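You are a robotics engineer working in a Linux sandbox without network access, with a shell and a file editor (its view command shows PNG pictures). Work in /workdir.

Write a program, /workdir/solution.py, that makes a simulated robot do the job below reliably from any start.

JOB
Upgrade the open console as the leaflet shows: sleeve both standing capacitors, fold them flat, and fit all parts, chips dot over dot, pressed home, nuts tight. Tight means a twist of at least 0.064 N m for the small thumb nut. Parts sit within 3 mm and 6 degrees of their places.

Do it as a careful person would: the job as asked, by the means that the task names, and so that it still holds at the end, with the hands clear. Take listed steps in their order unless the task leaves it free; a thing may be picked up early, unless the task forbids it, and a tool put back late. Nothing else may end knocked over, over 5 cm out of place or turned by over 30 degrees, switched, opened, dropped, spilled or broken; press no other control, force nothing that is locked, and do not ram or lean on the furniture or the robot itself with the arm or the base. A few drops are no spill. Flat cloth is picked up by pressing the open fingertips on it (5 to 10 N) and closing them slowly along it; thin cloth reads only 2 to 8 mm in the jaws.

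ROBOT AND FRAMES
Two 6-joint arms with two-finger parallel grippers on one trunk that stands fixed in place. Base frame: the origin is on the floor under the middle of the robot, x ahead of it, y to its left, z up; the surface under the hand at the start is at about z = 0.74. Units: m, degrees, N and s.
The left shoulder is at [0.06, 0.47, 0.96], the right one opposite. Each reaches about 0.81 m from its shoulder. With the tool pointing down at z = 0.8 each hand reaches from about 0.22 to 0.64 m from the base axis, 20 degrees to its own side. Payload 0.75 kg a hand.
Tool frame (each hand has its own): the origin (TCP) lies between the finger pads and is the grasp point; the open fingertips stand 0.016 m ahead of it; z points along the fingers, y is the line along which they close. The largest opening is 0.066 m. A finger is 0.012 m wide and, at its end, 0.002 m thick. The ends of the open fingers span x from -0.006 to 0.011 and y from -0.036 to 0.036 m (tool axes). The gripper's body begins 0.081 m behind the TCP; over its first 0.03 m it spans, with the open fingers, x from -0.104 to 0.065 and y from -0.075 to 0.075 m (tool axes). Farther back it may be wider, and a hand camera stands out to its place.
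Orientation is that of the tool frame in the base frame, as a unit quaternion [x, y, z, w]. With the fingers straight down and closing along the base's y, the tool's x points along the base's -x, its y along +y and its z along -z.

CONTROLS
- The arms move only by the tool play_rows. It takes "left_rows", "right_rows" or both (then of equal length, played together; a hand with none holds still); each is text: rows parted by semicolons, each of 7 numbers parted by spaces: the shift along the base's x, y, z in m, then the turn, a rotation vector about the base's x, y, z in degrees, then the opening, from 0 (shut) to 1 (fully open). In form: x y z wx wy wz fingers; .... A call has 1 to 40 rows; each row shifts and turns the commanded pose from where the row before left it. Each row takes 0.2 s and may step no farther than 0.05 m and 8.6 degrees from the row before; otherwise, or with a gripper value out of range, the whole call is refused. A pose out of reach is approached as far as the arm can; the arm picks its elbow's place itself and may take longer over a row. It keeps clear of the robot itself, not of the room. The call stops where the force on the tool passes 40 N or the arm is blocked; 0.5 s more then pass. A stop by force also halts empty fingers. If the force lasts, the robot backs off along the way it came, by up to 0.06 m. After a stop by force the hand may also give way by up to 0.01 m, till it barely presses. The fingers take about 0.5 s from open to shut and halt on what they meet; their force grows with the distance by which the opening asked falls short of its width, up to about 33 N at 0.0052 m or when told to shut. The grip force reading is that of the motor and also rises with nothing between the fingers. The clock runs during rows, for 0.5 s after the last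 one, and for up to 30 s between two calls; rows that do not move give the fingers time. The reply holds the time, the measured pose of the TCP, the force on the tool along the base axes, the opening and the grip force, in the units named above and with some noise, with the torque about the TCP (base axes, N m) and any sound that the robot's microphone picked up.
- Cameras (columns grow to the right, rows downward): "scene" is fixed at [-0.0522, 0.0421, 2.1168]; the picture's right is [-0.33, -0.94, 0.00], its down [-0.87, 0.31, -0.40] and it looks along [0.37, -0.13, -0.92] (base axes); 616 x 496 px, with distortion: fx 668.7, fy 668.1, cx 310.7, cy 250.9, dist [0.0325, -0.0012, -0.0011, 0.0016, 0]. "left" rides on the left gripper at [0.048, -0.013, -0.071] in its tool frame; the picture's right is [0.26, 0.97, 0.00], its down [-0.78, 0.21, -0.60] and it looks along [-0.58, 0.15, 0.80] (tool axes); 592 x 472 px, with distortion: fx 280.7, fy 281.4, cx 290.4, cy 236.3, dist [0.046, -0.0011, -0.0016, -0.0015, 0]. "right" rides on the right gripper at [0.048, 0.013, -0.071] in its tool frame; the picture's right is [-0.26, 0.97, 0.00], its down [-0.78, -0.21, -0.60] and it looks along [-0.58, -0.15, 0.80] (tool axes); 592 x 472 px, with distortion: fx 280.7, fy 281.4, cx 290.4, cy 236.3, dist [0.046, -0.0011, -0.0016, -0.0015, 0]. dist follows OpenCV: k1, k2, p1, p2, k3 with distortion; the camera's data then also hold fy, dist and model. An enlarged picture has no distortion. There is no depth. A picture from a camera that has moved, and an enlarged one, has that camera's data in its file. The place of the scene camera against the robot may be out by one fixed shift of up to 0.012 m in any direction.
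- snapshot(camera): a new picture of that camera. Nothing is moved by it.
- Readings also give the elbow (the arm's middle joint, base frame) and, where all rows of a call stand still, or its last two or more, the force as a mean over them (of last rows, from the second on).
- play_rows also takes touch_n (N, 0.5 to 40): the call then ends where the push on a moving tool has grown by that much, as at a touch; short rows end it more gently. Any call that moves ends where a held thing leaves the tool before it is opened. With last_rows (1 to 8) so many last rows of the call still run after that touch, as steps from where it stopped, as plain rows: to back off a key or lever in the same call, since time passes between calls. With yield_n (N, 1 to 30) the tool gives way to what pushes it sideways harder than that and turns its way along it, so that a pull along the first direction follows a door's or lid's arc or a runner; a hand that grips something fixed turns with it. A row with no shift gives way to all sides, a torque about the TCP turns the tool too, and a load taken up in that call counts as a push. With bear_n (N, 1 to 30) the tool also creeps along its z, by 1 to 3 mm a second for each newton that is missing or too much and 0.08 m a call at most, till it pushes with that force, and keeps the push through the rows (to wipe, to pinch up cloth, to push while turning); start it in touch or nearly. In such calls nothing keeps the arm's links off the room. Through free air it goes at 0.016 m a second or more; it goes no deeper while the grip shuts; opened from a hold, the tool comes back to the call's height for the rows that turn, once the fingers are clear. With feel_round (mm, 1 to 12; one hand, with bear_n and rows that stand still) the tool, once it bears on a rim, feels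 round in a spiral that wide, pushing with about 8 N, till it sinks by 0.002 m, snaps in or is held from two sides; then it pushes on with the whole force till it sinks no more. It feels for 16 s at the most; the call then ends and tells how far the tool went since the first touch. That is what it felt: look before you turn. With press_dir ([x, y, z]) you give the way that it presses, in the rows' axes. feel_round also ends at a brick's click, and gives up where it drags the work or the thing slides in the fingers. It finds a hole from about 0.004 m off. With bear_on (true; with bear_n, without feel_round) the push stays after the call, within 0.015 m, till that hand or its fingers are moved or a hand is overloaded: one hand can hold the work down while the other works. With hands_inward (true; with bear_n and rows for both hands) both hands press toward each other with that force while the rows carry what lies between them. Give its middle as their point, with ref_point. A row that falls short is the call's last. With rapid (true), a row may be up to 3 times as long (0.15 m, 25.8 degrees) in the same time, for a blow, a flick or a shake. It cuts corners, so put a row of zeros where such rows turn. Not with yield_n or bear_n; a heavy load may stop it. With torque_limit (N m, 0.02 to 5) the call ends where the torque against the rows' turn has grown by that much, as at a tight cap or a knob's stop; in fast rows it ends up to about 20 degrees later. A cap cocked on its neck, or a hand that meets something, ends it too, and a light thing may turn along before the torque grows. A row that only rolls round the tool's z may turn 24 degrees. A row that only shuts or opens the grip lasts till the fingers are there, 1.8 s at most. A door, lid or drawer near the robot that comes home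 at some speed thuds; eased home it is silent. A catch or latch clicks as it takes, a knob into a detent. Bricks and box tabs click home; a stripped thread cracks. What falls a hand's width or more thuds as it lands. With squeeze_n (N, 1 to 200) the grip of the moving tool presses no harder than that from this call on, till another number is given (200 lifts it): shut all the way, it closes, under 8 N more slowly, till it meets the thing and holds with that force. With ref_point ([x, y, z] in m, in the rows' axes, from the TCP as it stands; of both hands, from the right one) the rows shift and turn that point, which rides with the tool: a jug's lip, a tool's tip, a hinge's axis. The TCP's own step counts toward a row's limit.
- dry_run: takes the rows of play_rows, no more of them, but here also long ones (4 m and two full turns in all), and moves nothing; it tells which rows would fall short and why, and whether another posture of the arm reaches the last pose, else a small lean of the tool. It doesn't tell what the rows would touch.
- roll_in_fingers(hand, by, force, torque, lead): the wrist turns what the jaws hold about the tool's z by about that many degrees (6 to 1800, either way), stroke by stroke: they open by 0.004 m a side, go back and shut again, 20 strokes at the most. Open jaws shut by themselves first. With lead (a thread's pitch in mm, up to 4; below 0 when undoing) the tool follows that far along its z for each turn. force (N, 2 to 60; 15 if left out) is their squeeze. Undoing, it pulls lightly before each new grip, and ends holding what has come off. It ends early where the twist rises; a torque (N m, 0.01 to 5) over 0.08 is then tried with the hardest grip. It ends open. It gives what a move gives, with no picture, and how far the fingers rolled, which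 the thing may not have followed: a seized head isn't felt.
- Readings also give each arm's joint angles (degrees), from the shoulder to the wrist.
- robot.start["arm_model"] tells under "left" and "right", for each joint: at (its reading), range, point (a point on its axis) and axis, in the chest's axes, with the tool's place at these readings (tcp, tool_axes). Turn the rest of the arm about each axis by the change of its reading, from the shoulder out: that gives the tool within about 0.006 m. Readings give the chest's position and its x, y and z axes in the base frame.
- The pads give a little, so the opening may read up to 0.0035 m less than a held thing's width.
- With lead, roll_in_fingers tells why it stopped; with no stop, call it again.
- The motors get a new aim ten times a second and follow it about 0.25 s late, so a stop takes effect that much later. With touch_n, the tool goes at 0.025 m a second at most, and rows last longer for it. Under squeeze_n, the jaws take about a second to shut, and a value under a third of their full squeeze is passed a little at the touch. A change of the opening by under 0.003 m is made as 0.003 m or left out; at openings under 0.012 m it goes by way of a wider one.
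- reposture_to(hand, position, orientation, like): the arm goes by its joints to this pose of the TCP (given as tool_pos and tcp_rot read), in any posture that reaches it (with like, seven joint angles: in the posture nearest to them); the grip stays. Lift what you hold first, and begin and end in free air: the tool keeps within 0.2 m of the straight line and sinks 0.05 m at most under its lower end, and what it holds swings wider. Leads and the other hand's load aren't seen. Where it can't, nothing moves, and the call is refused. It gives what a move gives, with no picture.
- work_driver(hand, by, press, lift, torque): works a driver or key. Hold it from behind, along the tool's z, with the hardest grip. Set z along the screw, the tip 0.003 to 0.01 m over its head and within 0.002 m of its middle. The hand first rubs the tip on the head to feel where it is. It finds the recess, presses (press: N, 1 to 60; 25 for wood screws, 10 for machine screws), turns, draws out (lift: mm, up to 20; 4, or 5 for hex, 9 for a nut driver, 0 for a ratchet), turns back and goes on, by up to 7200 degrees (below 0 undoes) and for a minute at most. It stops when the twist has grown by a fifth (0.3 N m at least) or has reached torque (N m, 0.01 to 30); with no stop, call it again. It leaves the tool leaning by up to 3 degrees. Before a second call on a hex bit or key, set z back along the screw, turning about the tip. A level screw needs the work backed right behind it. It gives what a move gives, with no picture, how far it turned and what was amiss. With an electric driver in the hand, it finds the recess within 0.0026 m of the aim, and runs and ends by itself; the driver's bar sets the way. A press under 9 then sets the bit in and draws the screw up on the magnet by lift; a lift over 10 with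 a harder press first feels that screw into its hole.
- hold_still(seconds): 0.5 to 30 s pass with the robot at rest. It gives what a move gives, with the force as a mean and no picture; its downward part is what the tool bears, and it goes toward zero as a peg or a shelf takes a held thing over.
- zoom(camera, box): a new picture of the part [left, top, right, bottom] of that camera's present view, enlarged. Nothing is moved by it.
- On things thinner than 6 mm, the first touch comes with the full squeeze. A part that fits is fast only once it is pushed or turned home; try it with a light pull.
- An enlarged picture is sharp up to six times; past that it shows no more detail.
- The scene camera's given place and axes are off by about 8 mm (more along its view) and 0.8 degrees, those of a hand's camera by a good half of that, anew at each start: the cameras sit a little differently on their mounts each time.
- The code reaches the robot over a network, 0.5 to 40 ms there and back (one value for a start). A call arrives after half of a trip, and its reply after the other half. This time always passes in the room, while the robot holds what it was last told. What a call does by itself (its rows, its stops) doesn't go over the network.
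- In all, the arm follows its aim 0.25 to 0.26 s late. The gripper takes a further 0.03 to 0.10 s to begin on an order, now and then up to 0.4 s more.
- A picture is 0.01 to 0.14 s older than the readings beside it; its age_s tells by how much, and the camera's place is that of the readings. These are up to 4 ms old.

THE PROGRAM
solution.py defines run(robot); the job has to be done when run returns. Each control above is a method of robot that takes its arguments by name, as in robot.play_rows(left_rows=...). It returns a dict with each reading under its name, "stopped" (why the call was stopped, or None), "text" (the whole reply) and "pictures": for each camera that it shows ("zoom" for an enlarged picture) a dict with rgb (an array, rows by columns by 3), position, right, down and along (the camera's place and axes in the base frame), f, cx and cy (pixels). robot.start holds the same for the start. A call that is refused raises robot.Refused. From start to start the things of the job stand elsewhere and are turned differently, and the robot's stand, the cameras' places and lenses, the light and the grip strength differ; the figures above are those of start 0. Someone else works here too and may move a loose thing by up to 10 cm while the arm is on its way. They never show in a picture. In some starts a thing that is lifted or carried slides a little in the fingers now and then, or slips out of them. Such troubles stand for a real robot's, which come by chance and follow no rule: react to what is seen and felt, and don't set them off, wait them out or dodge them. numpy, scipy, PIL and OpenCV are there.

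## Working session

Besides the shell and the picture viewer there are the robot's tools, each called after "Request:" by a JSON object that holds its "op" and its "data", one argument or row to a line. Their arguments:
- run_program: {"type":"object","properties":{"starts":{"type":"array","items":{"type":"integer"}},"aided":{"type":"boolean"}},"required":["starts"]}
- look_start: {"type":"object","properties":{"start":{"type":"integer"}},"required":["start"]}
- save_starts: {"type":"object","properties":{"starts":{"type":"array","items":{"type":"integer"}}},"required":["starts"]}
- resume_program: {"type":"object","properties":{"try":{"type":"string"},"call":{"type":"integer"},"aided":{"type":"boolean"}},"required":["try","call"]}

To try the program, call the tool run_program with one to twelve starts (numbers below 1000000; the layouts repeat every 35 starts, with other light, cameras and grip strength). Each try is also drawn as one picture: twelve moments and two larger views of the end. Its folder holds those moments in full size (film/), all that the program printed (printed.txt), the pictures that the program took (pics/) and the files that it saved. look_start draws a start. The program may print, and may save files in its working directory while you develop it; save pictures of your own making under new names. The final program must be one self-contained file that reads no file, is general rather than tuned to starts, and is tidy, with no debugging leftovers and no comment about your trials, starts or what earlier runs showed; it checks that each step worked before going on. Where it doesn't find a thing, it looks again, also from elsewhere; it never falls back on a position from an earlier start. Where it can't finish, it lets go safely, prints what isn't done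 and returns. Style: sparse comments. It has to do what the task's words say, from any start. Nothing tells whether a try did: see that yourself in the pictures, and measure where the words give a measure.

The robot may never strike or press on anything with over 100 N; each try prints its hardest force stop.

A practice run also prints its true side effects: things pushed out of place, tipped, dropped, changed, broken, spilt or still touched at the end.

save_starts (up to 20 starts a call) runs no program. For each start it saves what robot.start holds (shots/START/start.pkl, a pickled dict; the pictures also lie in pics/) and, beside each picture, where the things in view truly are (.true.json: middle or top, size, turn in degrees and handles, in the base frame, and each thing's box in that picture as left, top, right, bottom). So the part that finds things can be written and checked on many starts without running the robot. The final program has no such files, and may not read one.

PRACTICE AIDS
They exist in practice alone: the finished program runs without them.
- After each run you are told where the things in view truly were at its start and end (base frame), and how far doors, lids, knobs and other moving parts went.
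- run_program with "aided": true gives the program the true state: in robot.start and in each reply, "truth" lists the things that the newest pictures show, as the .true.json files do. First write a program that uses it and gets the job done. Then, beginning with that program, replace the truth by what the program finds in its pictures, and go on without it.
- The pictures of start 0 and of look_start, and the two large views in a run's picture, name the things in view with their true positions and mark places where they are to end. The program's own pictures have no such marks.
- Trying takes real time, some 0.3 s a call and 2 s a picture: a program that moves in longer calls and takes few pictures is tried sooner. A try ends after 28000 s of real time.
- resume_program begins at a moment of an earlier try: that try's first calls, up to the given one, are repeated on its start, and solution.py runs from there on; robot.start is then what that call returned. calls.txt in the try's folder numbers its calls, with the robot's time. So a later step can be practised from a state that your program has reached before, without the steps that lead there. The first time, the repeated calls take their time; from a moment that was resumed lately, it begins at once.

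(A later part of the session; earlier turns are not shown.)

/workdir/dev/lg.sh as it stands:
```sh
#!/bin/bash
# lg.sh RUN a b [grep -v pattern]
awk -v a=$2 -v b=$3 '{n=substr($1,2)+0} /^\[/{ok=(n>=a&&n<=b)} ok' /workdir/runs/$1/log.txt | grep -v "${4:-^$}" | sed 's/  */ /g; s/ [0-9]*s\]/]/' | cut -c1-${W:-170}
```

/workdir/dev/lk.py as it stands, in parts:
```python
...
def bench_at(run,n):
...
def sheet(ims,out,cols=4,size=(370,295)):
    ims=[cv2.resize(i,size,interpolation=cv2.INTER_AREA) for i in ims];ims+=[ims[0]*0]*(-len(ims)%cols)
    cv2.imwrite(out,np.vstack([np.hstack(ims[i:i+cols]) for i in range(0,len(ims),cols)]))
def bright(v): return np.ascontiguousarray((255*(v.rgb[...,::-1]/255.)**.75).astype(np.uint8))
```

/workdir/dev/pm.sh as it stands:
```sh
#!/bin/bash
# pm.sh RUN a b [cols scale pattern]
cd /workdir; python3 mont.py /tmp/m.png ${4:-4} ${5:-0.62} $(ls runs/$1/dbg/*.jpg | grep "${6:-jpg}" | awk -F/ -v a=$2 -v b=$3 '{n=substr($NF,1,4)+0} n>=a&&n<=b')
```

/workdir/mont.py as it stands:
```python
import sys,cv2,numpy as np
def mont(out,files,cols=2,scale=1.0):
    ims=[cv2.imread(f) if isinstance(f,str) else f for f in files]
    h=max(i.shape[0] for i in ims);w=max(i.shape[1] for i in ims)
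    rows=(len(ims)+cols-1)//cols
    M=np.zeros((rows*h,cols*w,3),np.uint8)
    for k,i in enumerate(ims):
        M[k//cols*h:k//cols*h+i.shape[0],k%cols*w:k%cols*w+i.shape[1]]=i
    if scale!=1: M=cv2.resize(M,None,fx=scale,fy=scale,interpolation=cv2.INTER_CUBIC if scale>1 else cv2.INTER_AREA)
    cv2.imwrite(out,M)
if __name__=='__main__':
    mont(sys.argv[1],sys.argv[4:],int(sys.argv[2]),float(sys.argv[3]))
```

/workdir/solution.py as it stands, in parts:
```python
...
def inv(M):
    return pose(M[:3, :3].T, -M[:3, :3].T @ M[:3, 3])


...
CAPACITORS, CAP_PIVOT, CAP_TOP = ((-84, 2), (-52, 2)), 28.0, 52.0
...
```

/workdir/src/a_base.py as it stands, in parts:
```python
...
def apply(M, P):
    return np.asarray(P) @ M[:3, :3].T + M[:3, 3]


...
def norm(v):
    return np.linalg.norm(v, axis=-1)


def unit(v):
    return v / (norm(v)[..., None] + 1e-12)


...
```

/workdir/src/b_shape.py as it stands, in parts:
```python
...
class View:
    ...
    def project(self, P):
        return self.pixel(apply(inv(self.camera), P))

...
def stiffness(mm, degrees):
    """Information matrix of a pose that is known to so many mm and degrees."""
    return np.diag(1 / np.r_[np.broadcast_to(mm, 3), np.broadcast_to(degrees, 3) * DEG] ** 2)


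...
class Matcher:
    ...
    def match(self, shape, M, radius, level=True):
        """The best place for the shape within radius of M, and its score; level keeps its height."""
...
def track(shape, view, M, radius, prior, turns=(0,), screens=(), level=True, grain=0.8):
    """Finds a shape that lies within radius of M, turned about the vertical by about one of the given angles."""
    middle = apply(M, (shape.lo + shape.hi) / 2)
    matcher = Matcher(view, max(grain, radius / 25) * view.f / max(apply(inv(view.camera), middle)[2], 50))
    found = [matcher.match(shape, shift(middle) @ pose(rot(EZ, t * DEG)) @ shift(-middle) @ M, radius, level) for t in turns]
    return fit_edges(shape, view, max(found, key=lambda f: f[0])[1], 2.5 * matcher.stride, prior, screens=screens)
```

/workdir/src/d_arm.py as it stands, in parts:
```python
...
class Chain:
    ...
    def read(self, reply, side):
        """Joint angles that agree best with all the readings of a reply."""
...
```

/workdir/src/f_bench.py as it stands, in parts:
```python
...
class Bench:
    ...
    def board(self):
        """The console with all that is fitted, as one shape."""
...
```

```bash
cd /workdir; grep -n "STEP\|plan sleeve\|left sleeve\|in place sleeve\|fold" runs/013_start3/log.txt | cut -c1-200 | head -30; ls runs/013_start3/ runs/013_start3/dbg | head -20; cat dev/spy.py | head -80
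```

```text
95:[232 332s] plan sleeve left final 2.59 1.25 0.2 1.14 tip [-0.1   0.   13.07] z [ 0.79  0.   -0.61] y [-0. -1. -0.]
124:[270 389s] left sleeve 0.7
129:[278 396s] in place sleeve 0.93 [ 1.38 -0.36  0.26] 2.01 None
130:[278 396s] STEP 0 sleeve True
131:[278 396s] plan sleeve left final 2.28 0.95 0.2 1.14 tip [-0.1   0.   13.07] z [ 0.79  0.   -0.61] y [0. 1. 0.]
157:[313 462s] left sleeve 15.33
174:[335 488s] left sleeve 23.23
189:[355 512s] left sleeve 24.16
210:[381 542s] left sleeve 13.49
235:[411 575s] left sleeve 1.32
240:[419 582s] in place sleeve 0.39 [ 1.81 -3.52  0.72] 1.51 None
242:[422 589s] in place sleeve 0.28 [ 4.96 -0.91  0.13] 0.09 None
244:[425 594s] in place sleeve 0.41 [ 3.82 -0.25  0.24] 1.58 None
246:[428 597s] plan sleeve right stage 5.96 1.77 0.75 0.14 tip [-1.2  0.   7. ] z [1. 0. 0.] y [-0. -1. -0.]
259:[449 644s] plan sleeve right final 2.1 1.06 0.23 0.81 tip [ 0.87  0.   13.87] z [-0.71  0.   -0.71] y [0. 1. 0.]
289:[487 708s] left sleeve 0.95
294:[495 714s] in place sleeve 0.33 [ 4.11  1.55 -0.4 ] 0.6 None
296:[498 720s] in place sleeve 0.47 [-1.77 -2.37  0.13] 2.16 None
297:[498 720s] STEP 1 sleeve True
301:[505 733s] folded [ 3.9   1.23 -0.3 ] [-10.3 -11.1   5.4] []
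303:[509 737s] fold [0.67 0.23 0.23 0.23 0.26 0.21] [ 0.54 -0.2   0.31 -0.    0.   -0.  ]
307:[516 749s] folded [ 2.09  0.7  -1.33] [-7.2 -7.4  5.3] []
309:[520 754s] fold [0.54 0.28 0.2  0.35 0.29 0.3 ] [ 1.63 -0.33 -1.39 -0.   -0.01  0.  ]
358:[595 864s] STEP 2 boot chip True
383:[631 908s] STEP 3 memory chip True
446:[736 1094s] STEP 4 memory chip True
480:[780 1151s] STEP 5 spacer True
516:[826 1216s] STEP 6 spacer True
541:[862 1270s] STEP 7 upgrade card True
599:[961 1431s] STEP 8 thumb nut True
runs/013_start3/:
calls.txt
dbg
film
film.png
log.txt
pics
printed.txt
replies.pkl
solution.py
views.pkl

runs/013_start3/dbg:
0013_find.jpg
0035_find.jpg
0065_look.jpg
0068_look.jpg
0071_look.jpg
0074_look.jpg
0077_look.jpg
import pickle,time,os,numpy as np,cv2
class Spy:
    """counts calls, gathers truth, logs replies"""
    def __init__(s,robot):
        s._r=robot;s.start=robot.start;s.Refused=robot.Refused;s.n=0;s.truth=[];s.t=0
        s.f=open('replies.pkl','wb');s._keep('start',{},robot.start)
    def _keep(s,name,kw,r):
        for t in r.get('truth') or []:
            s.truth=[o for o in s.truth if o['name']!=t['name'] or (np.linalg.norm(np.subtract(o['centre'],t['centre']))>0.008 and any(k in t['name'] for k in('sleeve','spacer','nut','static','capac')))]+[t]
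        s.t=r.get('t',s.t)
        d={k:v for k,v in r.items() if k!='pictures'};d['pictures']={c:{k:v for k,v in p.items() if k!='rgb'} for c,p in (r.get('pictures') or {}).items()}
        pickle.dump((s.n,name,kw,d),s.f);s.f.flush()
    def __getattr__(s,name):
        def call(**kw):
            s.n+=1
            r=getattr(s._r,name)(**kw);s._keep(name,kw,r);return r
        return call
S=None
def start(robot):
    global S,F,V
    S=Spy(robot);F=open('log.txt','w');V=open('views.pkl','wb');np.set_printoptions(precision=2,suppress=True,linewidth=200);return S
def log(*a):
    if S is None: print(*a);return
    print(f'[{S.n} {S.t:.0f}s]',*[round(float(x),2) if isinstance(x,(float,np.floating)) else x for x in a],file=F,flush=True)
def keep(view,arm,**kw):
    if S is None: return
    view.n=S.n
    pickle.dump(dict(n=S.n,side=arm.side,cam=view.camera,mount=arm.mount,gap=arm.gap,f=view.f,cx=view.middle[0],cy=view.middle[1],**kw),V);V.flush()
def state(tag,**kw):
    if S is not None: pickle.dump(dict(n=S.n,tag=tag,**kw),V);V.flush()
def show(view,tag,*items):
    if S is None: return
    from a_base import inv,apply
    im=np.ascontiguousarray((255*(view.rgb[...,::-1]/255.)**.75).astype(np.uint8))
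    for (shape,M),col in zip(items,[(0,255,255),(255,0,255),(0,0,255)]+[(255,255,0)]*50):
        L=inv(view.camera)@M
        for u in view.pixel(apply(L,shape.edges(inv(L)[:3,3])[0])):
            if np.abs(u).max()<3000: cv2.circle(im,tuple((u*16).astype(int)),14,col,-1,cv2.LINE_AA,4)
    cv2.putText(im,f'{getattr(view,"n",S.n)} {tag}',(4,16),0,0.55,(0,255,255),2)
    os.makedirs('dbg',exist_ok=True);cv2.imwrite(f'dbg/{getattr(view,"n",S.n):04d}_{tag.split()[0]}.jpg',im,[1,85])
def crash():
    import traceback;log('CRASH',traceback.format_exc())
def cpu():
    import resource;return f'cpu {time.process_time():.0f} s, {resource.getrusage(0).ru_maxrss//1024} MB'
```

```bash
cd /workdir; W=160 dev/lg.sh 013_start3 131 244; dev/pm.sh 013_start3 290 425 5 0.55
```

```text
[131] descend 4 [0.77 0.38 0.05]
[132] descend -1 [-0.05 -0.19 0.63]
[133] drag [-16. 8. 0.] 19.8 [-0.06 -0.18 -0.46]
[134] dragged [-6.56 -0.51 -0.07] [24.2 9.4 -5.5]
[139] console 0.82 766.37 [ 0.34 0.52 -0.1 -0.1 0.16 -1.38]
[142] console 0.81 747.47 [ 0.1 -0.03 0.09 -0.15 0.13 -0.01]
[143] descend 12 [-0.46 0.85 0.07]
[144] descend 4 [-0.07 0.69 -0.58]
[145] descend -1 [-0.05 0.52 0.81]
[146] drag [-9.77 8.52 0. ] 19.8 [-0.13 0.44 -0.12]
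[147] dragged [-0.77 0.19 0. ] [20.9 8.5 -5.1]
[152] console 0.82 763.62 [ 0.22 -0.33 -0.05 -0.18 0.15 -0.18]
[155] console 0.82 762.37 [ 0. 0.29 0.1 -0.15 0.15 -0.02]
[156] descend 12 [ 0.54 -0.51 1.07]
[157] descend 4 [ 0.34 -0.97 0.51]
[158] descend -1 [ 0.23 -1. 0.71]
[159] drag [-8.69 8.54 0. ] 19.8 [ 0.19 -0.9 -0.37]
[160] dragged [-0.08 -1.07 -0.38] [20. 6. -3.8]
[165] console 0.82 764.97 [-1.06 -0.17 -0.11 -0.1 0.13 0.02]
[168] console 0.82 745.83 [ 0.44 0.23 0.01 -0.16 0.14 -0.06]
[169] descend 12 [-1.85 0.54 -0.7 ]
[170] descend 4 [-1.52 0.55 -2.5 ]
[171] descend 4 [-1.09 -0. -3.57]
[172] descend -1 [-0.81 0.3 0.82]
[173] drag [-8.85 8.39 0. ] 19.8 [-0.19 0.33 -0.18]
[174] dragged [-0.47 0.28 -0.21] [21.1 7.4 -4.9]
[179] console 0.82 764.52 [ 0.21 -0.28 -0.27 -0.2 0.15 -0.02]
[182] console 0.82 756.97 [ 0.14 0.16 0. -0.16 0.15 -0.07]
[183] descend 12 [ 1.62 -0.07 0.84]
[184] descend 4 [-0.57 -1.62 -0.78]
[185] descend 4 [-0.03 -0.86 -1.07]
[186] descend -1 [1.67 0.47 1.52]
[187] drag [-8.49 8.64 0. ] 19.8 [0.49 0.52 0.04]
[188] dragged [-0.39 0.41 -0.03] [23. 8.9 -5.7]
[193] console 0.82 762.72 [ 0.26 -0.23 -0.23 -0.17 0.18 -0.17]
[196] console 0.82 746.93 [ 0. 0.05 0.18 -0.1 0.11 0.09]
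[197] descend 12 [0.38 1.16 2.24]
[198] descend 4 [-0.23 0.55 1.08]
[199] descend -1 [0.08 0. 0.68]
[200] drag [-8.24 8.42 0. ] 19.8 [-0.07 -0.01 -0.32]
[201] dragged [-0.36 -0.1 -0.29] [16.5 4.5 -4.3]
[206] console 0.82 761.54 [-0.05 0.21 -0.15 -0.1 0.18 -0.11]
[209] console 0.82 759.0 [-0.04 -0.14 0.22 -0.07 0.13 0.06]
[210] descend 12 [ 1.14 -0.32 0.91]
[211] descend 4 [ 0.24 -0.38 -0.11]
[212] descend -1 [0.52 0. 0.87]
[213] drag [-8.24 8.32 0. ] 19.8 [ 0.31 0.2 -0.22]
[214] dragged [ 0.17 0.05 -0.38] [16.8 4. -5. ]
[219] console 0.82 757.57 [ 0.2 -0.16 -0.31 -0.17 0.2 -0.07]
[222] console 0.81 753.72 [ 0.31 0.16 0.17 -0.1 0.12 0.02]
[223] descend 12 [ 0.69 0.36 -0.8 ]
[224] descend 4 [ 0.69 0.12 -0.52]
[225] descend -1 [ 0.59 -0.03 0.62]
[226] drag [-8.15 8.31 0. ] 19.8 [ 0.06 0.11 -0.51]
[227] dragged [-0.45 -0.1 -0.43] [20.2 8. -4.1]
[232] console 0.82 768.72 [-0.19 0.31 -0.05 -0.06 0.14 0.02]
[232] plan sleeve left final 2.59 1.25 0.2 1.14 tip [-0.1 0. 13.07] z [ 0.79 0. -0.61] y [-0. -1. -0.]
[236] confirm sleeve 0.87 [ 0.08 -0.18 0.9 0.15 -0.27 0. ] own 469.97 2.02 [('boot chip', 67), ('memory chip', 36)] False
[239] refit sleeve 0.86 [-0.39 0.11 0.11 -0.06 -0.19 -0. ]
[240] descend 8.17 [0.49 0.8 0.56]
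[241] descend 3 [ 0.56 1.32 -0.66]
[242] descend -2.74 [ 2.32 -1.1 1.93]
[242] at grasp 1.24 [ 2.32 -1.1 -0.82]
[243] gripped 8.1 8.5 4.9
```

View /tmp/m.png

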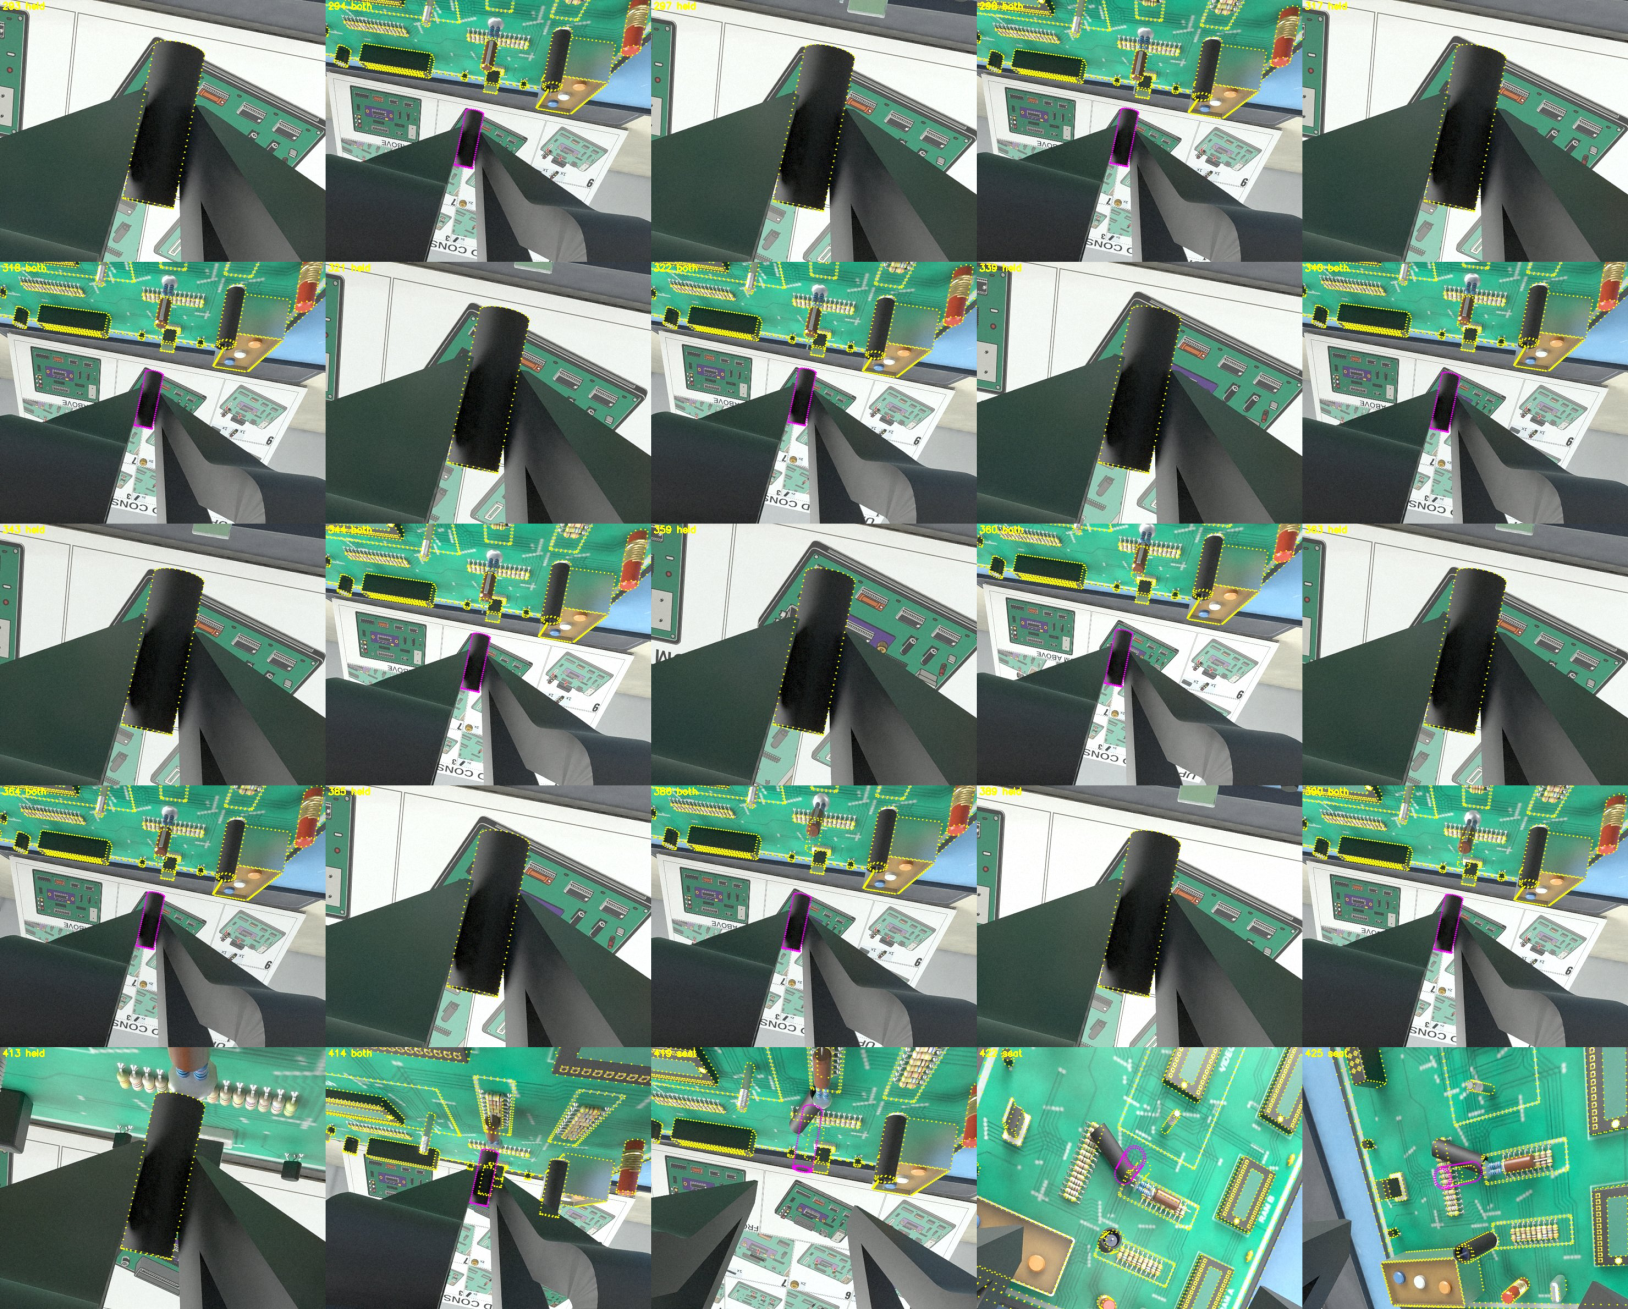

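```bash
cd /workdir; W=160 dev/lg.sh 013_start3 290 414 "descend"; grep -h "left sleeve" runs/01[123]_*/log.txt | awk '{print $NF}' | sort -n | tr '\n' ' '; cat dev/lk.py | head -40
```

```text
[293] held 0.87 48.55 [ 0.52 0.07 0.16 0.11 0.59 -0.34] 7.8
[294] console 0.75 566.17 [-0.14 -0.04 -0.33 -0.17 -0.08 0.05]
[297] held 0.9 48.55 [ 0.51 0.08 0.15 0.12 0.67 -0.36] 7.8
[298] console 0.72 646.09 [ 0.22 -0.39 0.26 -0.1 -0.04 -0.05]
[303] feel 30.5 [ 0.44 -0.2 30.02] 1.75 2.1
[304] feel 28.5 [ 1.33 0.16 30.44] 4.18 2.9
[305] sway 1 28.5 [-2.03 1.27 25.11]
[306] feel 26.5 [-1.93 1.21 25.13] 2.02 2.2
[307] feel 24.5 [-0.66 -0. 23.29] 2.17 4.4
[308] feel 22.5 [ 0.34 -1.77 24.34] 5.23 2.7
[309] sway 2 22.5 [-1.13 0.32 21.19]
[310] feel 20.5 [-1.17 0.66 19.28] 2.16 4.1
[311] feel 18.5 [-1.24 0.72 18.24] 3.13 3.5
[312] feel 16.5 [-1.19 0.66 16.31] 3.2 3.2
[313] feel 14.5 [-1.3 0.64 15.33] 4.22 4.1
[313] left sleeve 15.33
[317] held 0.83 48.55 [ 0.53 0.08 0.11 0.07 0.75 -0.22] 7.8
[318] console 0.75 550.51 [-0.19 0.07 -0.07 -0.14 0. 0.08]
[321] held 0.88 48.55 [ 0.52 0.09 0.12 0.08 0.83 -0.23] 7.8
[322] console 0.72 601.04 [ 0.36 -0.32 0.21 -0.08 -0.03 -0.08]
[327] feel 30.5 [-0.03 -0.17 30.59] 1.67 3.3
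[328] feel 28.5 [-0.08 -0.22 30.42] 3.5 3.0
[329] feel 26.5 [-0.38 -0.23 28.23] 0.0 3.6
[330] feel 24.5 [-0.43 -0.48 24.85] 0.0 4.3
[331] feel 22.5 [ 0.83 0.02 23.59] 0.0 2.7
[332] feel 18.5 [ 1.42 -0.32 23.43] 3.84 5.5
[333] sway 1 18.5 [ 0.14 -1.93 23.21]
[334] feel 16.5 [ 0.44 -1.95 23.35] 5.76 5.5
[335] sway 2 16.5 [-0.91 -1.91 23.23]
[335] left sleeve 23.23
[339] held 0.82 50.55 [ 0.6 0.09 -0. 0.01 0.88 -0.03] 7.8
[340] console 0.75 541.23 [-0.2 0.31 -0.01 -0.14 0. 0.06]
[343] held 0.88 50.55 [ 0.51 0.1 0.09 0.04 1.22 -0.14] 7.8
[344] console 0.72 646.64 [-0.04 -0.43 -0.07 -0.15 -0.03 -0.07]
[349] feel 30.5 [-0.45 -0.9 30.76] 2.67 2.7
[350] feel 28.5 [-0.35 -1.3 30.83] 4.74 3.4
[351] sway 1 28.5 [ 0.72 1.21 27.13]
[352] feel 26.5 [ 0.83 1.23 27.16] 3.07 3.1
[353] feel 24.5 [ 0.84 0.89 26.3 ] 4.21 3.6
[354] sway 2 24.5 [-0.4 -1.67 24.59]
[355] feel 22.5 [-0.15 -1.68 24.16] 4.08 3.5
[355] left sleeve 24.16
[359] held 0.87 49.55 [ 0.52 0.11 0.12 0.02 0.52 -0.08] 7.8
[360] console 0.74 486.67 [ 0.07 0.06 0.28 -0.29 -0.05 0.16]
[363] held 0.9 49.55 [ 0.51 0.1 0.11 0.05 0.88 -0.16] 7.8
[364] console 0.72 601.4 [-0.06 -0.26 -0.28 -0.13 -0.01 -0.11]
[369] feel 30.5 [-0.35 -0.81 29.23] 1.82 3.5
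[370] feel 28.5 [-0.25 -0.36 25.52] 0.0 3.3
[371] feel 26.5 [ 0.06 -0.43 25.62] 2.09 3.8
[372] feel 24.5 [ 0.14 -0.27 24.3 ] 2.78 4.1
[373] feel 22.5 [ 0.53 -1.01 23.58] 4.05 5.0
[374] sway 1 22.5 [ 0.66 -1.42 23.73]
[375] sway 2 22.5 [ 0.48 1.36 19.69]
[376] feel 20.5 [ 0.39 1.36 19.58] 2.06 3.1
[377] feel 18.5 [ 0.38 1.2 18.96] 3.44 4.0
[378] feel 16.5 [ 0.61 1.19 16.4 ] 0.0 4.5
[379] feel 12.5 [ 0.73 1.17 14.6 ] 2.2 6.0
[380] feel 10.5 [ 0.66 1. 13.32] 2.91 5.9
[381] feel 8.5 [ 0.96 0.91 13.49] 5.09 7.8
[381] left sleeve 13.49
[385] held 0.82 49.2 [ 0.54 0.09 0.04 -0.04 -0.04 0.09] 7.8
[386] console 0.74 533.96 [ 0.01 -0.3 0.22 -0.23 0.02 0.12]
[389] held 0.88 49.55 [ 0.43 0.11 0.18 -0. 0.05 -0.01] 7.8
[390] console 0.73 657.74 [-0.13 -0.22 -0.32 -0.18 -0.05 -0.14]
[395] feel 30.5 [-0.35 -0.06 29.73] 1.9 2.0
[396] feel 28.5 [ 0.01 -0.22 29.58] 3.74 3.4
[397] feel 26.5 [ 0.7 0.1 26.42] 0.0 3.3
[398] feel 24.5 [ 0.39 0.28 25.19] 0.0 3.4
[399] feel 22.5 [ 1.63 -0.22 26.07] 2.89 4.0
[400] feel 20.5 [ 1.65 -0.38 24.19] 3.0 3.5
[401] feel 18.5 [ 1.12 0.49 19.67] 0.0 4.5
[402] feel 14.5 [ 1.27 0.52 17.22] 0.0 4.2
[403] feel 10.5 [ 1.31 0.34 12.5 ] 0.0 4.0
[404] feel 6.5 [1.65 0.22 9.38] 0.0 4.9
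[405] feel 2.5 [ 2.34 -0.4 7.72] 2.34 5.3
[406] feel 0.5 [ 0.97 -1.27 6.13] 2.75 4.4
[407] feel -1.5 [ 0.96 -1.36 6.05] 4.67 5.5
[408] sway 1 -1.5 [-2.21 -2.76 2.45]
[409] feel -3.5 [-2.13 -2.75 2.46] 3.08 4.8
[410] feel -5.5 [-2.12 -2.78 2.45] 5.06 6.0
[411] sway 2 -5.5 [ 0.24 -1.23 1.32]
[411] left sleeve 1.32
[413] held 0.86 48.2 [ 0.5 0.15 -0.08 -0.14 1.46 0.38] 7.8
[414] console 0.69 763.91 [ 0.36 0.2 0.24 -0.13 -0.17 -0.11]
[414] seen at [ 1.64 -0.13 1.36]
-3.77 -0.31 -0.24 -0.09 0.06 0.11 0.16 0.16 0.16 0.18 0.21 0.27 0.4 0.44 0.45 0.5 0.56 0.57 0.58 0.59 0.69 0.7 0.77 0.77 0.95 1.01 1.13 1.15 1.18 1.2 1.21 1.26 1.31 1.32 2.16 13.49 15.33 15.49 17.91 18.19 21.62 23.23 24.16 26.36 """bench state and view for a 'look' record or any picture of a run"""
import sys; sys.path[:0]=['/workdir/dev','/workdir/src']
from dv import *
from aid import *
import re
@functools.lru_cache(None)
def info(run):
    V=views(run);L=open(f'/workdir/runs/{run}/log.txt').read()
    steps=[(int(a),int(b)) for a,b in re.findall(r'\[(\d+) \d+s\] STEP (\d+) [a-z ]+ True',L)]
    folds=[int(a) for a in re.findall(r'\[(\d+) \d+s\] fold ',L)]
    return {v['n']:v for v in V if 'cam' in v},[v for v in V if v.get('tag')=='look'],steps,folds
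def bench_at(run,n):
    cams,looks,steps,folds=info(run)
    st=min(looks,key=lambda l:abs(l['n']-n)+(0 if l['seen']==n else .5)+1000*(l['seen']!=n and any(m['seen']==n for m in looks)))
    b=offline(int(run.split('start')[1])%35 if int(run.split('start')[1])%35<20 else 0);b.loose=[];b.console,b.tray,b.mat=st['console'],st['tray'],st['mat']
    b.folded=[sum(f<n for f in folds)>k for k in(0,1)]
    for at,k in steps:
        if at<=n:
            p=Part(STEPS[k][0],None);p.seat=shift(STEPS[k][1])
            if k<2 and b.folded[k]: p.seat=b.capacitor(k)@shift(0,0,2)
            p.pose=b.console@p.seat;b.fitted.append(p)
    return b,view_of(run,cams[n]),st
def brief(p): return f'{p.kind.name[:8]} {np.round(p.middle).astype(int)} up{p.pose[2,2]:.2f} w{p.worth:.0f} l{p.likeness:.2f}{"D" if p.dotted else ""}'
def sheet(ims,out,cols=4,size=(370,295)):
    ims=[cv2.resize(i,size,interpolation=cv2.INTER_AREA) for i in ims];ims+=[ims[0]*0]*(-len(ims)%cols)
    cv2.imwrite(out,np.vstack([np.hstack(ims[i:i+cols]) for i in range(0,len(ims),cols)]))
def bright(v): return np.ascontiguousarray((255*(v.rgb[...,::-1]/255.)**.75).astype(np.uint8))
```

```bash
cd /workdir; cat > dev/t42.py <<'EOF'
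from lk import *
import sys
cases=[]
for run in sorted(r for r in os.listdir('/workdir/runs') if r.startswith('013')):
    L=open(f'/workdir/runs/{run}/log.txt').read().split('\n')
    k=0;con=[]
    for l in L:
        m=re.match(r'\[(\d+) \d+s\] (.*)',l)
        if not m: continue
        n,t=int(m[1]),m[2]
        if t.startswith('console'): con.append(n)
        if t.startswith('left sleeve'): cases.append((run,con[-1],k,t))
        if t.startswith('STEP 0'): k=1
        if t.startswith('STEP 1 '): break
ims=[]
for run,n,k,t in cases:
    b,v,st=bench_at(run,n)
    fit=track(b.board(),v,b.console,45,stiffness(20,3),range(-6,7,2));fit=track(b.board(),v,fit.pose,5,stiffness(4,1),grain=.5)
    C=fit.pose
    u=v.project(apply(C,[*CAPACITORS[k],44]));s=v.f/norm(apply(C,[*CAPACITORS[k],44])-v.camera[:3,3])
    im=bright(v);r=int(26*s)
    M=np.float32([[200/(2*r),0,100-u[0]*200/(2*r)],[0,200/(2*r),100-u[1]*200/(2*r)]])
    im=cv2.warpAffine(im,M,(200,200),flags=cv2.INTER_CUBIC)
    for z in (28,39.5,52,60):
        p=M@np.r_[v.project(apply(C,[*CAPACITORS[k],z])),1];cv2.circle(im,(int(p[0]),int(p[1])),1,(0,0,255),-1)
    cv2.putText(im,f'{run[9:]}@{n} {t[12:]}',(2,12),0,.45,(0,255,255),1)
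    ims.append(im);print(run,n,k,t,round(fit.score,2),np.round(unit(apply(inv(C),v.camera[:3,3])-[*CAPACITORS[k],44]),2))
pickle.dump(cases,open('/tmp/capcases.pkl','wb'))
sheet(ims,'/tmp/m.png',7,(230,230))
EOF
cd dev; python3 t42.py
```

```text
013_start1 149 0 left sleeve 26.36 0.75 [ 0.34 -0.81  0.48]
013_start1 168 0 left sleeve 21.62 0.77 [ 0.33 -0.8   0.5 ]
013_start1 190 0 left sleeve 0.5 0.78 [ 0.34 -0.79  0.51]
013_start1 236 1 left sleeve 0.06 0.65 [ 0.12 -0.95  0.27]
013_start13 146 0 left sleeve 18.19 0.73 [-0.04 -0.38  0.92]
013_start13 167 0 left sleeve 0.59 0.73 [-0.04 -0.38  0.92]
013_start13 214 1 left sleeve -0.31 0.56 [ 0.16 -0.93  0.33]
013_start13 274 1 left sleeve 1.15 0.78 [-0.11 -0.31  0.94]
013_start14 161 0 left sleeve 0.21 0.29 [ 0.1  -0.92  0.37]
013_start14 217 0 left sleeve 0.11 0.29 [ 0.18 -0.9   0.41]
013_start14 262 1 left sleeve -0.09 0.19 [-0.02 -0.99  0.16]
013_start15 166 0 left sleeve 1.21 0.78 [ 0.01 -0.34  0.94]
013_start15 210 1 left sleeve 1.18 0.85 [-0.08 -0.23  0.97]
013_start3 252 0 left sleeve 0.7 0.82 [-0.1  -0.31  0.94]
013_start3 298 1 left sleeve 15.33 0.72 [-0.11 -0.87  0.48]
013_start3 322 1 left sleeve 23.23 0.71 [-0.12 -0.86  0.49]
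013_start3 344 1 left sleeve 24.16 0.72 [-0.12 -0.87  0.48]
013_start3 364 1 left sleeve 13.49 0.72 [-0.12 -0.86  0.5 ]
013_start3 390 1 left sleeve 1.32 0.73 [-0.1  -0.87  0.49]
013_start3 468 1 left sleeve 0.95 0.81 [ 0.07 -0.22  0.97]
013_start5 147 0 left sleeve 0.18 0.76 [ 0.36 -0.79  0.5 ]
013_start5 192 1 left sleeve 17.91 0.81 [-0.11 -0.25  0.96]
013_start5 214 1 left sleeve 1.31 0.82 [-0.11 -0.24  0.96]
013_start6 155 0 left sleeve 15.49 0.81 [-0.08 -0.32  0.94]
013_start6 178 0 left sleeve 1.01 0.81 [-0.07 -0.33  0.94]
013_start7 146 0 left sleeve 1.26 0.75 [ 0.01 -0.38  0.92]
013_start7 191 1 left sleeve 0.45 0.75 [-0.06 -0.83  0.55]
013_start8 166 0 left sleeve 0.58 0.83 [-0.02 -0.23  0.97]
013_start8 209 1 left sleeve 0.44 0.75 [ 0.31 -0.79  0.52]
```

View /tmp/m.png

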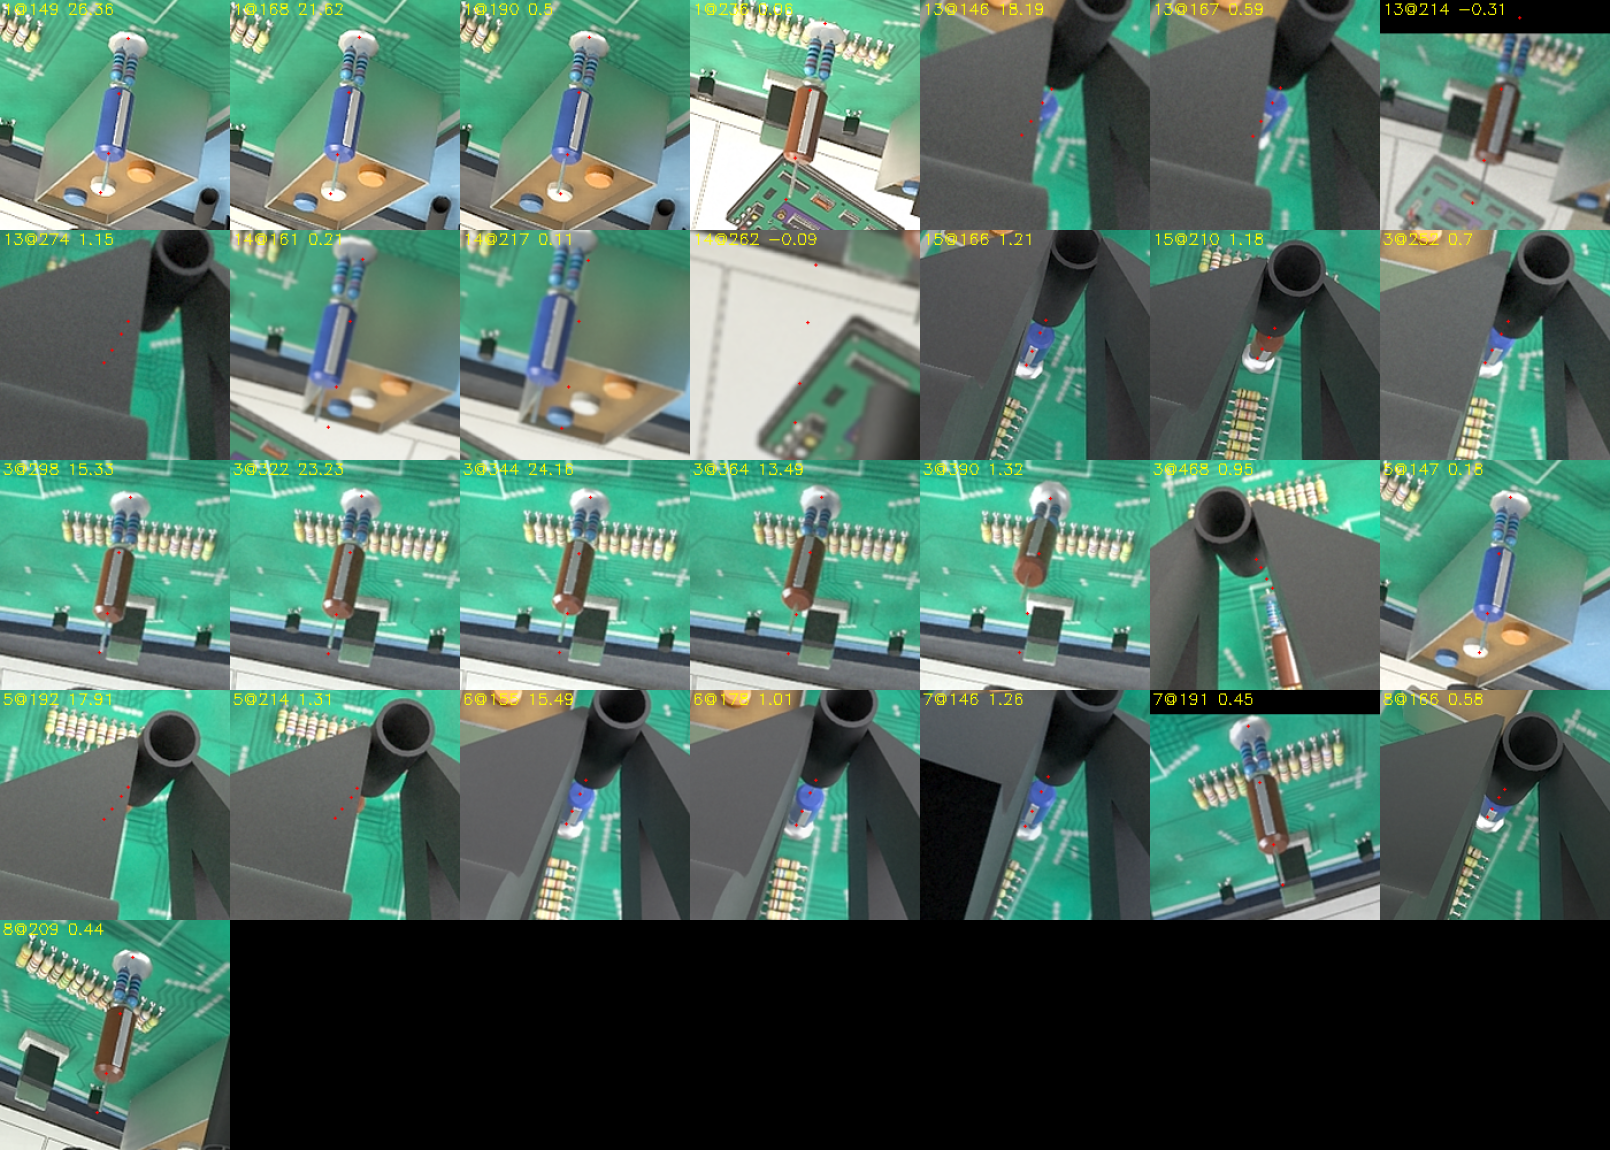

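```bash
cd /workdir; grep -n "plan upgrade\|STEP 7\|STEP 6" runs/013_start7/log.txt | cut -c1-120; a=$(grep "STEP 6" runs/013_start7/log.txt | head -1 | sed 's/\[\([0-9]*\).*/\1/'); b=$(grep "STEP 7" runs/013_start7/log.txt | head -1 | sed 's/\[\([0-9]*\).*/\1/'); W=150 dev/lg.sh 013_start7 $a $b "descend\|console" | tail -32; grep -h "in place" runs/01[23]_*/log.txt | sed 's/.*in place //' | awk '{k=$1; for(i=2;i<=NF;i++) if($i ~ /^[0-9]/){print k, $i; break}}' | sort -k1,1 -k2,2n | awk '{a[$1]=a[$1]" "$2} END{for(k in a) print k, a[k]}'; cat /tmp/t31_0.txt | tail -20
```

```text
134:[319 571s] plan upgrade card right stage 0.47 0.24 0.14 0.09 tip [0.  0.  8.8] z [ 0.  0. -1.] y [0. 1. 0.]
340:[657 1183s] STEP 6 spacer True
341:[657 1183s] plan upgrade card right final 0.32 0.1 0.07 0.14 tip [0.  0.  6.5] z [ 0.  0. -1.] y [0. 1. 0.]
407:[752 1304s] STEP 7 upgrade card True
[687] feel -4.5 [-0.33 -0.65 1.05] 5.1 5.6
[687] left upgrade card 1.05
[689] press 10 [-0.07 -0.05 -0.22] [ 5.2 5. 13.4] []
[690] press 18 [ 0.03 -0.14 -1.22] [-1. -0.1 15.2] ['snap']
[694] TROUBLE stopped in row 3 (right hand): the held thing left the tool; the commanded pose is now the measured one
[707] feel 3 [-1.04 -0.69 3.52] 0.0 2.4
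[708] feel 1 [-1.77 -1.17 -0.11] 0.0 1.6
[709] feel -1 [-1.69 -1.08 -0.1 ] 2.01 3.3
[710] feel -3 [-1.59 -1.08 -0.17] 3.95 6.7
[711] press 12 [ 0.33 0.13 -0.18] [10.5 10.1 17.5] []
[712] press 20 [ 0.29 0.05 -0.37] [-8.3 -5.5 21.3] []
[713] press 27 [ 0.32 -0.02 -0.4 ] [ 6.7 5.8 27.4] []
[717] in place upgrade card 0.83 [-0. 0.07 0.27] 0.36 None
[724] feel 3 [-0.39 -0.45 1.82] 0.0 2.9
[725] feel 1 [ 0.01 -0.52 -0.01] 0.0 2.2
[726] feel -1 [ 0.1 -0.52 -0.01] 2.01 6.0
[727] feel -3 [ 0.11 -0.43 -0.07] 3.94 8.4
[728] press 12 [ 0.09 -0.08 -0.22] [-11.9 -10.7 15.5] []
[729] press 20 [ 0.25 -0. -0.54] [ 6.7 6.3 24.5] []
[730] press 30 [ 0.31 0.12 -0.73] [14.3 13.7 34.6] []
[734] in place upgrade card 0.84 [0.01 0.1 0.25] 0.31 None
[741] feel 3 [-0.75 -0.37 2.98] 0.0 2.5
[742] feel 1 [-1.21 -1.02 -0.12] 0.0 4.1
[743] feel -1 [-1.1 -0.87 -0.24] 1.89 8.9
[744] feel -3 [-1.03 -0.89 -0.34] 3.78 11.5
[745] feel -5 [-0.97 -0.77 -0.36] 5.76 13.5
[746] press 12 [-0. -0.1 -0.09] [ 2.2 0.1 16. ] []
[747] press 20 [-0. -0.09 -0.06] [12.3 10.5 24.8] []
[748] press 30 [-0.05 -0.17 -0.18] [-11.8 -11.3 26.8] []
[752] in place upgrade card 0.83 [-0. 0.09 0.29] 0.33 None
[752] STEP 7 upgrade card True
[752] plan thumb nut right final 0.58 0.16 0.17 0.25 tip [3. 0. 5.12] z [-0.13 0. -0.99] y [-0. -1. -0.]
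spacer  0.73 0.77 0.8 0.8 0.81 0.81 0.82 0.82 0.82 0.83 0.83 0.84 0.84 0.84 0.85 0.87 0.87 0.87 0.87 0.88 0.88 0.89 0.89 0.89 0.9 0.91
heat  0.46 0.46 0.48 0.5 0.51 0.52 0.55 0.55 0.55 0.56 0.56 0.56 0.56 0.58 0.59 0.6 0.6 0.6 0.61 0.62 0.62 0.63 0.66 0.67 0.67 0.7
upgrade  0.83 0.83 0.84
jack  0.19 0.23 0.26
cartridge  0.89 0.89 0.9 0.91 0.92 0.94 0.94 0.94 0.94 0.94 0.95 0.95 0.95 0.95 0.95 0.95 0.95 0.95 0.95 0.96 0.96 0.96 0.96 0.96 0.97 0.97
graphics  0.76 0.83
memory  0.36 0.36 0.36 0.38 0.38 0.38 0.39 0.44 0.46 0.57 0.67 0.68 0.69 0.69 0.75 0.76 0.76 0.79 0.8 0.81 0.82 0.82 0.84 0.85 0.86 0.87 0.88
boot  0.35 0.4 0.4 0.42 0.6 0.66 0.69 0.69 0.75 0.76 0.84
sleeve  0.28 0.33 0.39 0.41 0.47 0.72 0.79 0.8 0.81 0.83 0.86 0.86 0.86 0.87 0.88 0.88 0.88 0.88 0.89 0.89 0.9 0.91 0.91 0.91 0.91 0.91 0.92 0.93 0.93 0.94
```

```bash
cd /workdir; for s in 4 15 1 7; do echo "== $s"; grep "TROUBLE\|CRASH\|search\|STEP.*False" runs/013_start$s/log.txt | cut -c1-110 | sed 's/ [0-9]*s\]/]/' | head -24 | tr '\n' ';'; echo; done
```

```text
== 4
[41] CRASH Traceback (most recent call last):;
== 15
[389] TROUBLE the memory chip does not lie as it seemed to;[475] TROUBLE the memory chip does not lie as it seemed to;[499] TROUBLE stopped in row 2 (left hand): the force on the tool passed its limit at 40 N (the readings ;[621] search spacer 0;[742] search spacer 1;[786] search spacer 2;[804] search spacer 3;[889] search spacer 4;[986] search spacer 5;[1031] TROUBLE no spacer was found;[1031] STEP 6 spacer False;[1281] search spacer 0;[1565] TROUBLE stopped in row 10 (right hand): the held thing left the tool; the commanded pose is now t;[1590] TROUBLE stopped in row 16 (right hand): the held thing left the tool; the commanded pose is now t;[1606] TROUBLE stopped in row 14 (right hand):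 the held thing left the tool; the commanded pose is now t;[1622] TROUBLE stopped in row 9 (right hand): the held thing left the tool; the commanded pose is now th;[1638] TROUBLE stopped in row 8 (right hand): the held thing left the tool; the commanded pose is now th;[1654] TROUBLE stopped in row 12 (right hand): the held thing left the tool; the commanded pose is now t;[1669] TROUBLE stopped in row 8 (right hand): the held thing left the tool; the commanded pose is now th;[1669] STEP 8 thumb nut False;[1669] STEP 9 thumb nut False;[1669] STEP 10 graphics chip False;
== 1
[417] TROUBLE the memory chip does not lie as it seemed to;[474] search memory chip 0;[548] search memory chip 1;[560] TROUBLE the memory chip does not lie as it seemed to;[577] search memory chip 2;[595] search memory chip 3;[599] TROUBLE no free way for the arm;[599] search memory chip 4;[650] search memory chip 5;[683] TROUBLE the memory chip does not lie as it seemed to;[701] TROUBLE no memory chip was found;[701] STEP 4 memory chip False;[1060] TROUBLE stopped in row 4 (right hand): the force on the tool passed its limit at 40 N (the readin;[1283] search memory chip 0;[1340] search memory chip 1;[1356] TROUBLE the memory chip does not lie as it seemed to;[1386] TROUBLE the memory chip does not lie as it seemed to;[1407] search memory chip 2;[1425] search memory chip 3;[1529] TROUBLE the memory chip does not lie as it seemed to;[1551] TROUBLE the memory chip does not lie as it seemed to;[1559] TROUBLE the memory chip does not lie as it seemed to;[1581] search memory chip 4;[1649] TROUBLE the memory chip does not lie as it seemed to;
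== 7
[247] search boot chip 0;[301] TROUBLE the boot chip does not lie as it seemed to;[307] TROUBLE no free way for the arm;[342] search boot chip 1;[357] search boot chip 2;[375] search boot chip 3;[379] TROUBLE no free way for the arm;[379] search boot chip 4;[395] search boot chip 5;[410] TROUBLE the boot chip does not lie as it seemed to;[422] TROUBLE the boot chip does not lie as it seemed to;[428] TROUBLE no free way for the arm;[431] TROUBLE no free way for the arm;[431] TROUBLE no free way for the arm;[431] TROUBLE no free way for the arm;[431] TROUBLE no free way for the arm;[431] TROUBLE no free way for the arm;[431] TROUBLE no free way for the arm;[431] STEP 2 boot chip False;[510] TROUBLE the memory chip does not lie as it seemed to;[694] TROUBLE stopped in row 3 (right hand): the held thing left the tool; the commanded pose is now the;[833] TROUBLE stopped in row 12 (right hand): the held thing left the tool; the commanded pose is now th;[885] TROUBLE stopped in row 4 (right hand): the held thing left the tool; the commanded pose is now the;[1212] search boot chip 0;
```

```bash
cd /workdir; W=170 dev/lg.sh 013_start1 1025 1066 | tail -22; grep -A8 CRASH runs/013_start4/log.txt | tail -8; W=170 dev/lg.sh 013_start4 20 41 | head; grep -h "^\[.*stroke" runs/013_start8/log.txt | cut -c1-110 | head -16
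```

```text
[1030] confirm graphics chip 0.83 [ 0.04 -0.04 -0.31 -0.78 0.08 0.1 ] own 1169.84 1.28 [('memory chip', 797), ('graphics chip', 468), ('graphics chip', 755), ('graphics c
[1033] refit graphics chip 0.79 [ 0.21 0.03 -0.28 -0.29 -0.3 -0.03]
[1034] descend 7.35 [-1.72 0.01 -0.12]
[1035] descend 3 [-1.37 -0.06 -0.9 ]
[1036] descend 0 [-0.05 -0.47 -1.02]
[1036] at grasp 4.09 [-0.05 -0.47 -1.02]
[1037] gripped 15.7 15.6 13.8
[1041] held 0.79 189.72 [-0.08 -0.07 0.03 -0.2 -0.28 -0.25] 15.7
[1042] console 0.78 497.85 [ 0.82 -1.71 -0.05 0.01 0.14 -0.75]
[1045] held 0.8 189.14 [-0.12 -0.08 0.03 -0.26 -0.48 -0.28] 15.7
[1046] console 0.79 458.19 [-0.07 -0.22 0.01 0.02 0.15 -0.06]
[1048] descend 2.5 [-1.05 -1.27 -1.58]
[1049] descend 2.5 [-1.35 -1.59 -3.85]
[1050] descend 2.5 [-0.82 -1.22 -3.83]
[1051] feel 4.5 [-0.1 0.96 2.58] 1.91 1.7
[1052] feel 2.5 [0.91 1.13 2.27] 3.6 3.4
[1053] feel 0.5 [0.99 1.2 2.2 ] 5.53 5.1
[1053] left graphics chip 2.2
[1055] press 10 [ 0.12 -0.02 -0.26] [ 2.9 4.8 18.1] []
[1056] press 18 [ 0.02 -0.09 -0.19] [ 1.3 0.3 22.1] []
[1060] TROUBLE stopped in row 4 (right hand): the force on the tool passed its limit at 40 N (the readings are from after the stop); the commanded pose is now the measure
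[1066] console 0.83 1240.52 [ 0. 0. -0.3 -0.07 0.06 0. ]
  File "solution.py", line 2649, in run
    job.work()
    ~~~~~~~~^^
  File "solution.py", line 2602, in work
    self.prepare()
    ~~~~~~~~~~~~^^
  File "solution.py", line 1370, in prepare
    self.calibrate(arm)
[22] cal 0.8 806.66 [ 0.16 0.11 -0.04 0.06 0.06 0.05]
[25] cal 0.76 1310.62 [-0.2 -0.25 -0.43 0.05 0.15 -0.05]
[28] cal 0.72 1710.59 [-0.54 -0.08 0.16 -0.02 0.18 -0.04]
[31] cal 0.82 1238.67 [ 0.09 0.29 -0.18 -0.01 -0.07 0.04]
[31] calibrated right [ 0.05 0.54 -0.79 -1.04 -2.38 -0.91] [-24.7 -8.13 -0.18 0. -0. -0.01] [459.81 -83.57 745. 0. 0. 1.64]
[35] find [np.float64(0.6547312759560727), np.float64(0.6549934690147665), np.float64(0.3098606530876997), np.float64(0.2804906721593767)] 1664.86
[38] cal 0.81 1130.92 [ 5.2 -9.06 -2.4 -0.16 -1.41 1.58]
[38] tight travel 40.0 [-991.77 16.49]
[41] cal 0.68 1633.68 [-0.98 -0.47 1.44 -0.09 0.28 0.09]
[41] CRASH Traceback (most recent call last):
[614 889s] stroke 0.0 [ 0.88 -0.95  3.44] 13.5 drift [-0.33 -1.16 -0.19]
[622 903s] stroke 300.0 [ 0.74 -0.63  6.07] 13.9 drift [-2.47 -1.57 -0.4 ]
[632 919s] stroke 600.0 [ 0.68 -0.72  3.26] 13.9 drift [-2.83 -1.6  -0.3 ]
[640 933s] stroke 900.0 [ 0.53 -0.65  6.34] 13.9 drift [-1.51  0.14 -0.21]
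[650 950s] stroke 1200.0 [0.14 0.21 6.62] 13.9 drift [-1.69 -0.16 -0.39]
[659 965s] stroke 1500.0 [ 0.81 -1.46  6.83] 13.9 drift [-1.95 -0.09 -0.11]
[668 980s] stroke 1800.0 [ 0.47 -0.64  7.36] 13.2 drift [-3.03 -0.95 -0.34]
[722 1056s] stroke 0.0 [ 0.81 -3.93  2.66] 13.9 drift [-1.49 -0.56  0.11]
[731 1072s] stroke 300.0 [0.05 0.75 5.99] 13.5 drift [ 0.29 -1.06  0.11]
[740 1087s] stroke 600.0 [ 0.57 -2.47  6.61] 12.9 drift [-1.54 -1.83  0.19]
[748 1102s] stroke 900.0 [ 0.26 -0.05  6.42] 13.9 drift [ 1.24 -1.21  0.4 ]
[756 1116s] stroke 1200.0 [ 0.49 -0.76  5.64] 13.5 drift [-0.2  -1.46  0.26]
[765 1131s] stroke 1500.0 [ 0.51 -1.81  4.52] 13.9 drift [-0.21 -1.75  0.14]
[773 1146s] stroke 1800.0 [-0.03  0.38  7.09] 13.2 drift [-0.48 -1.18  0.18]
```

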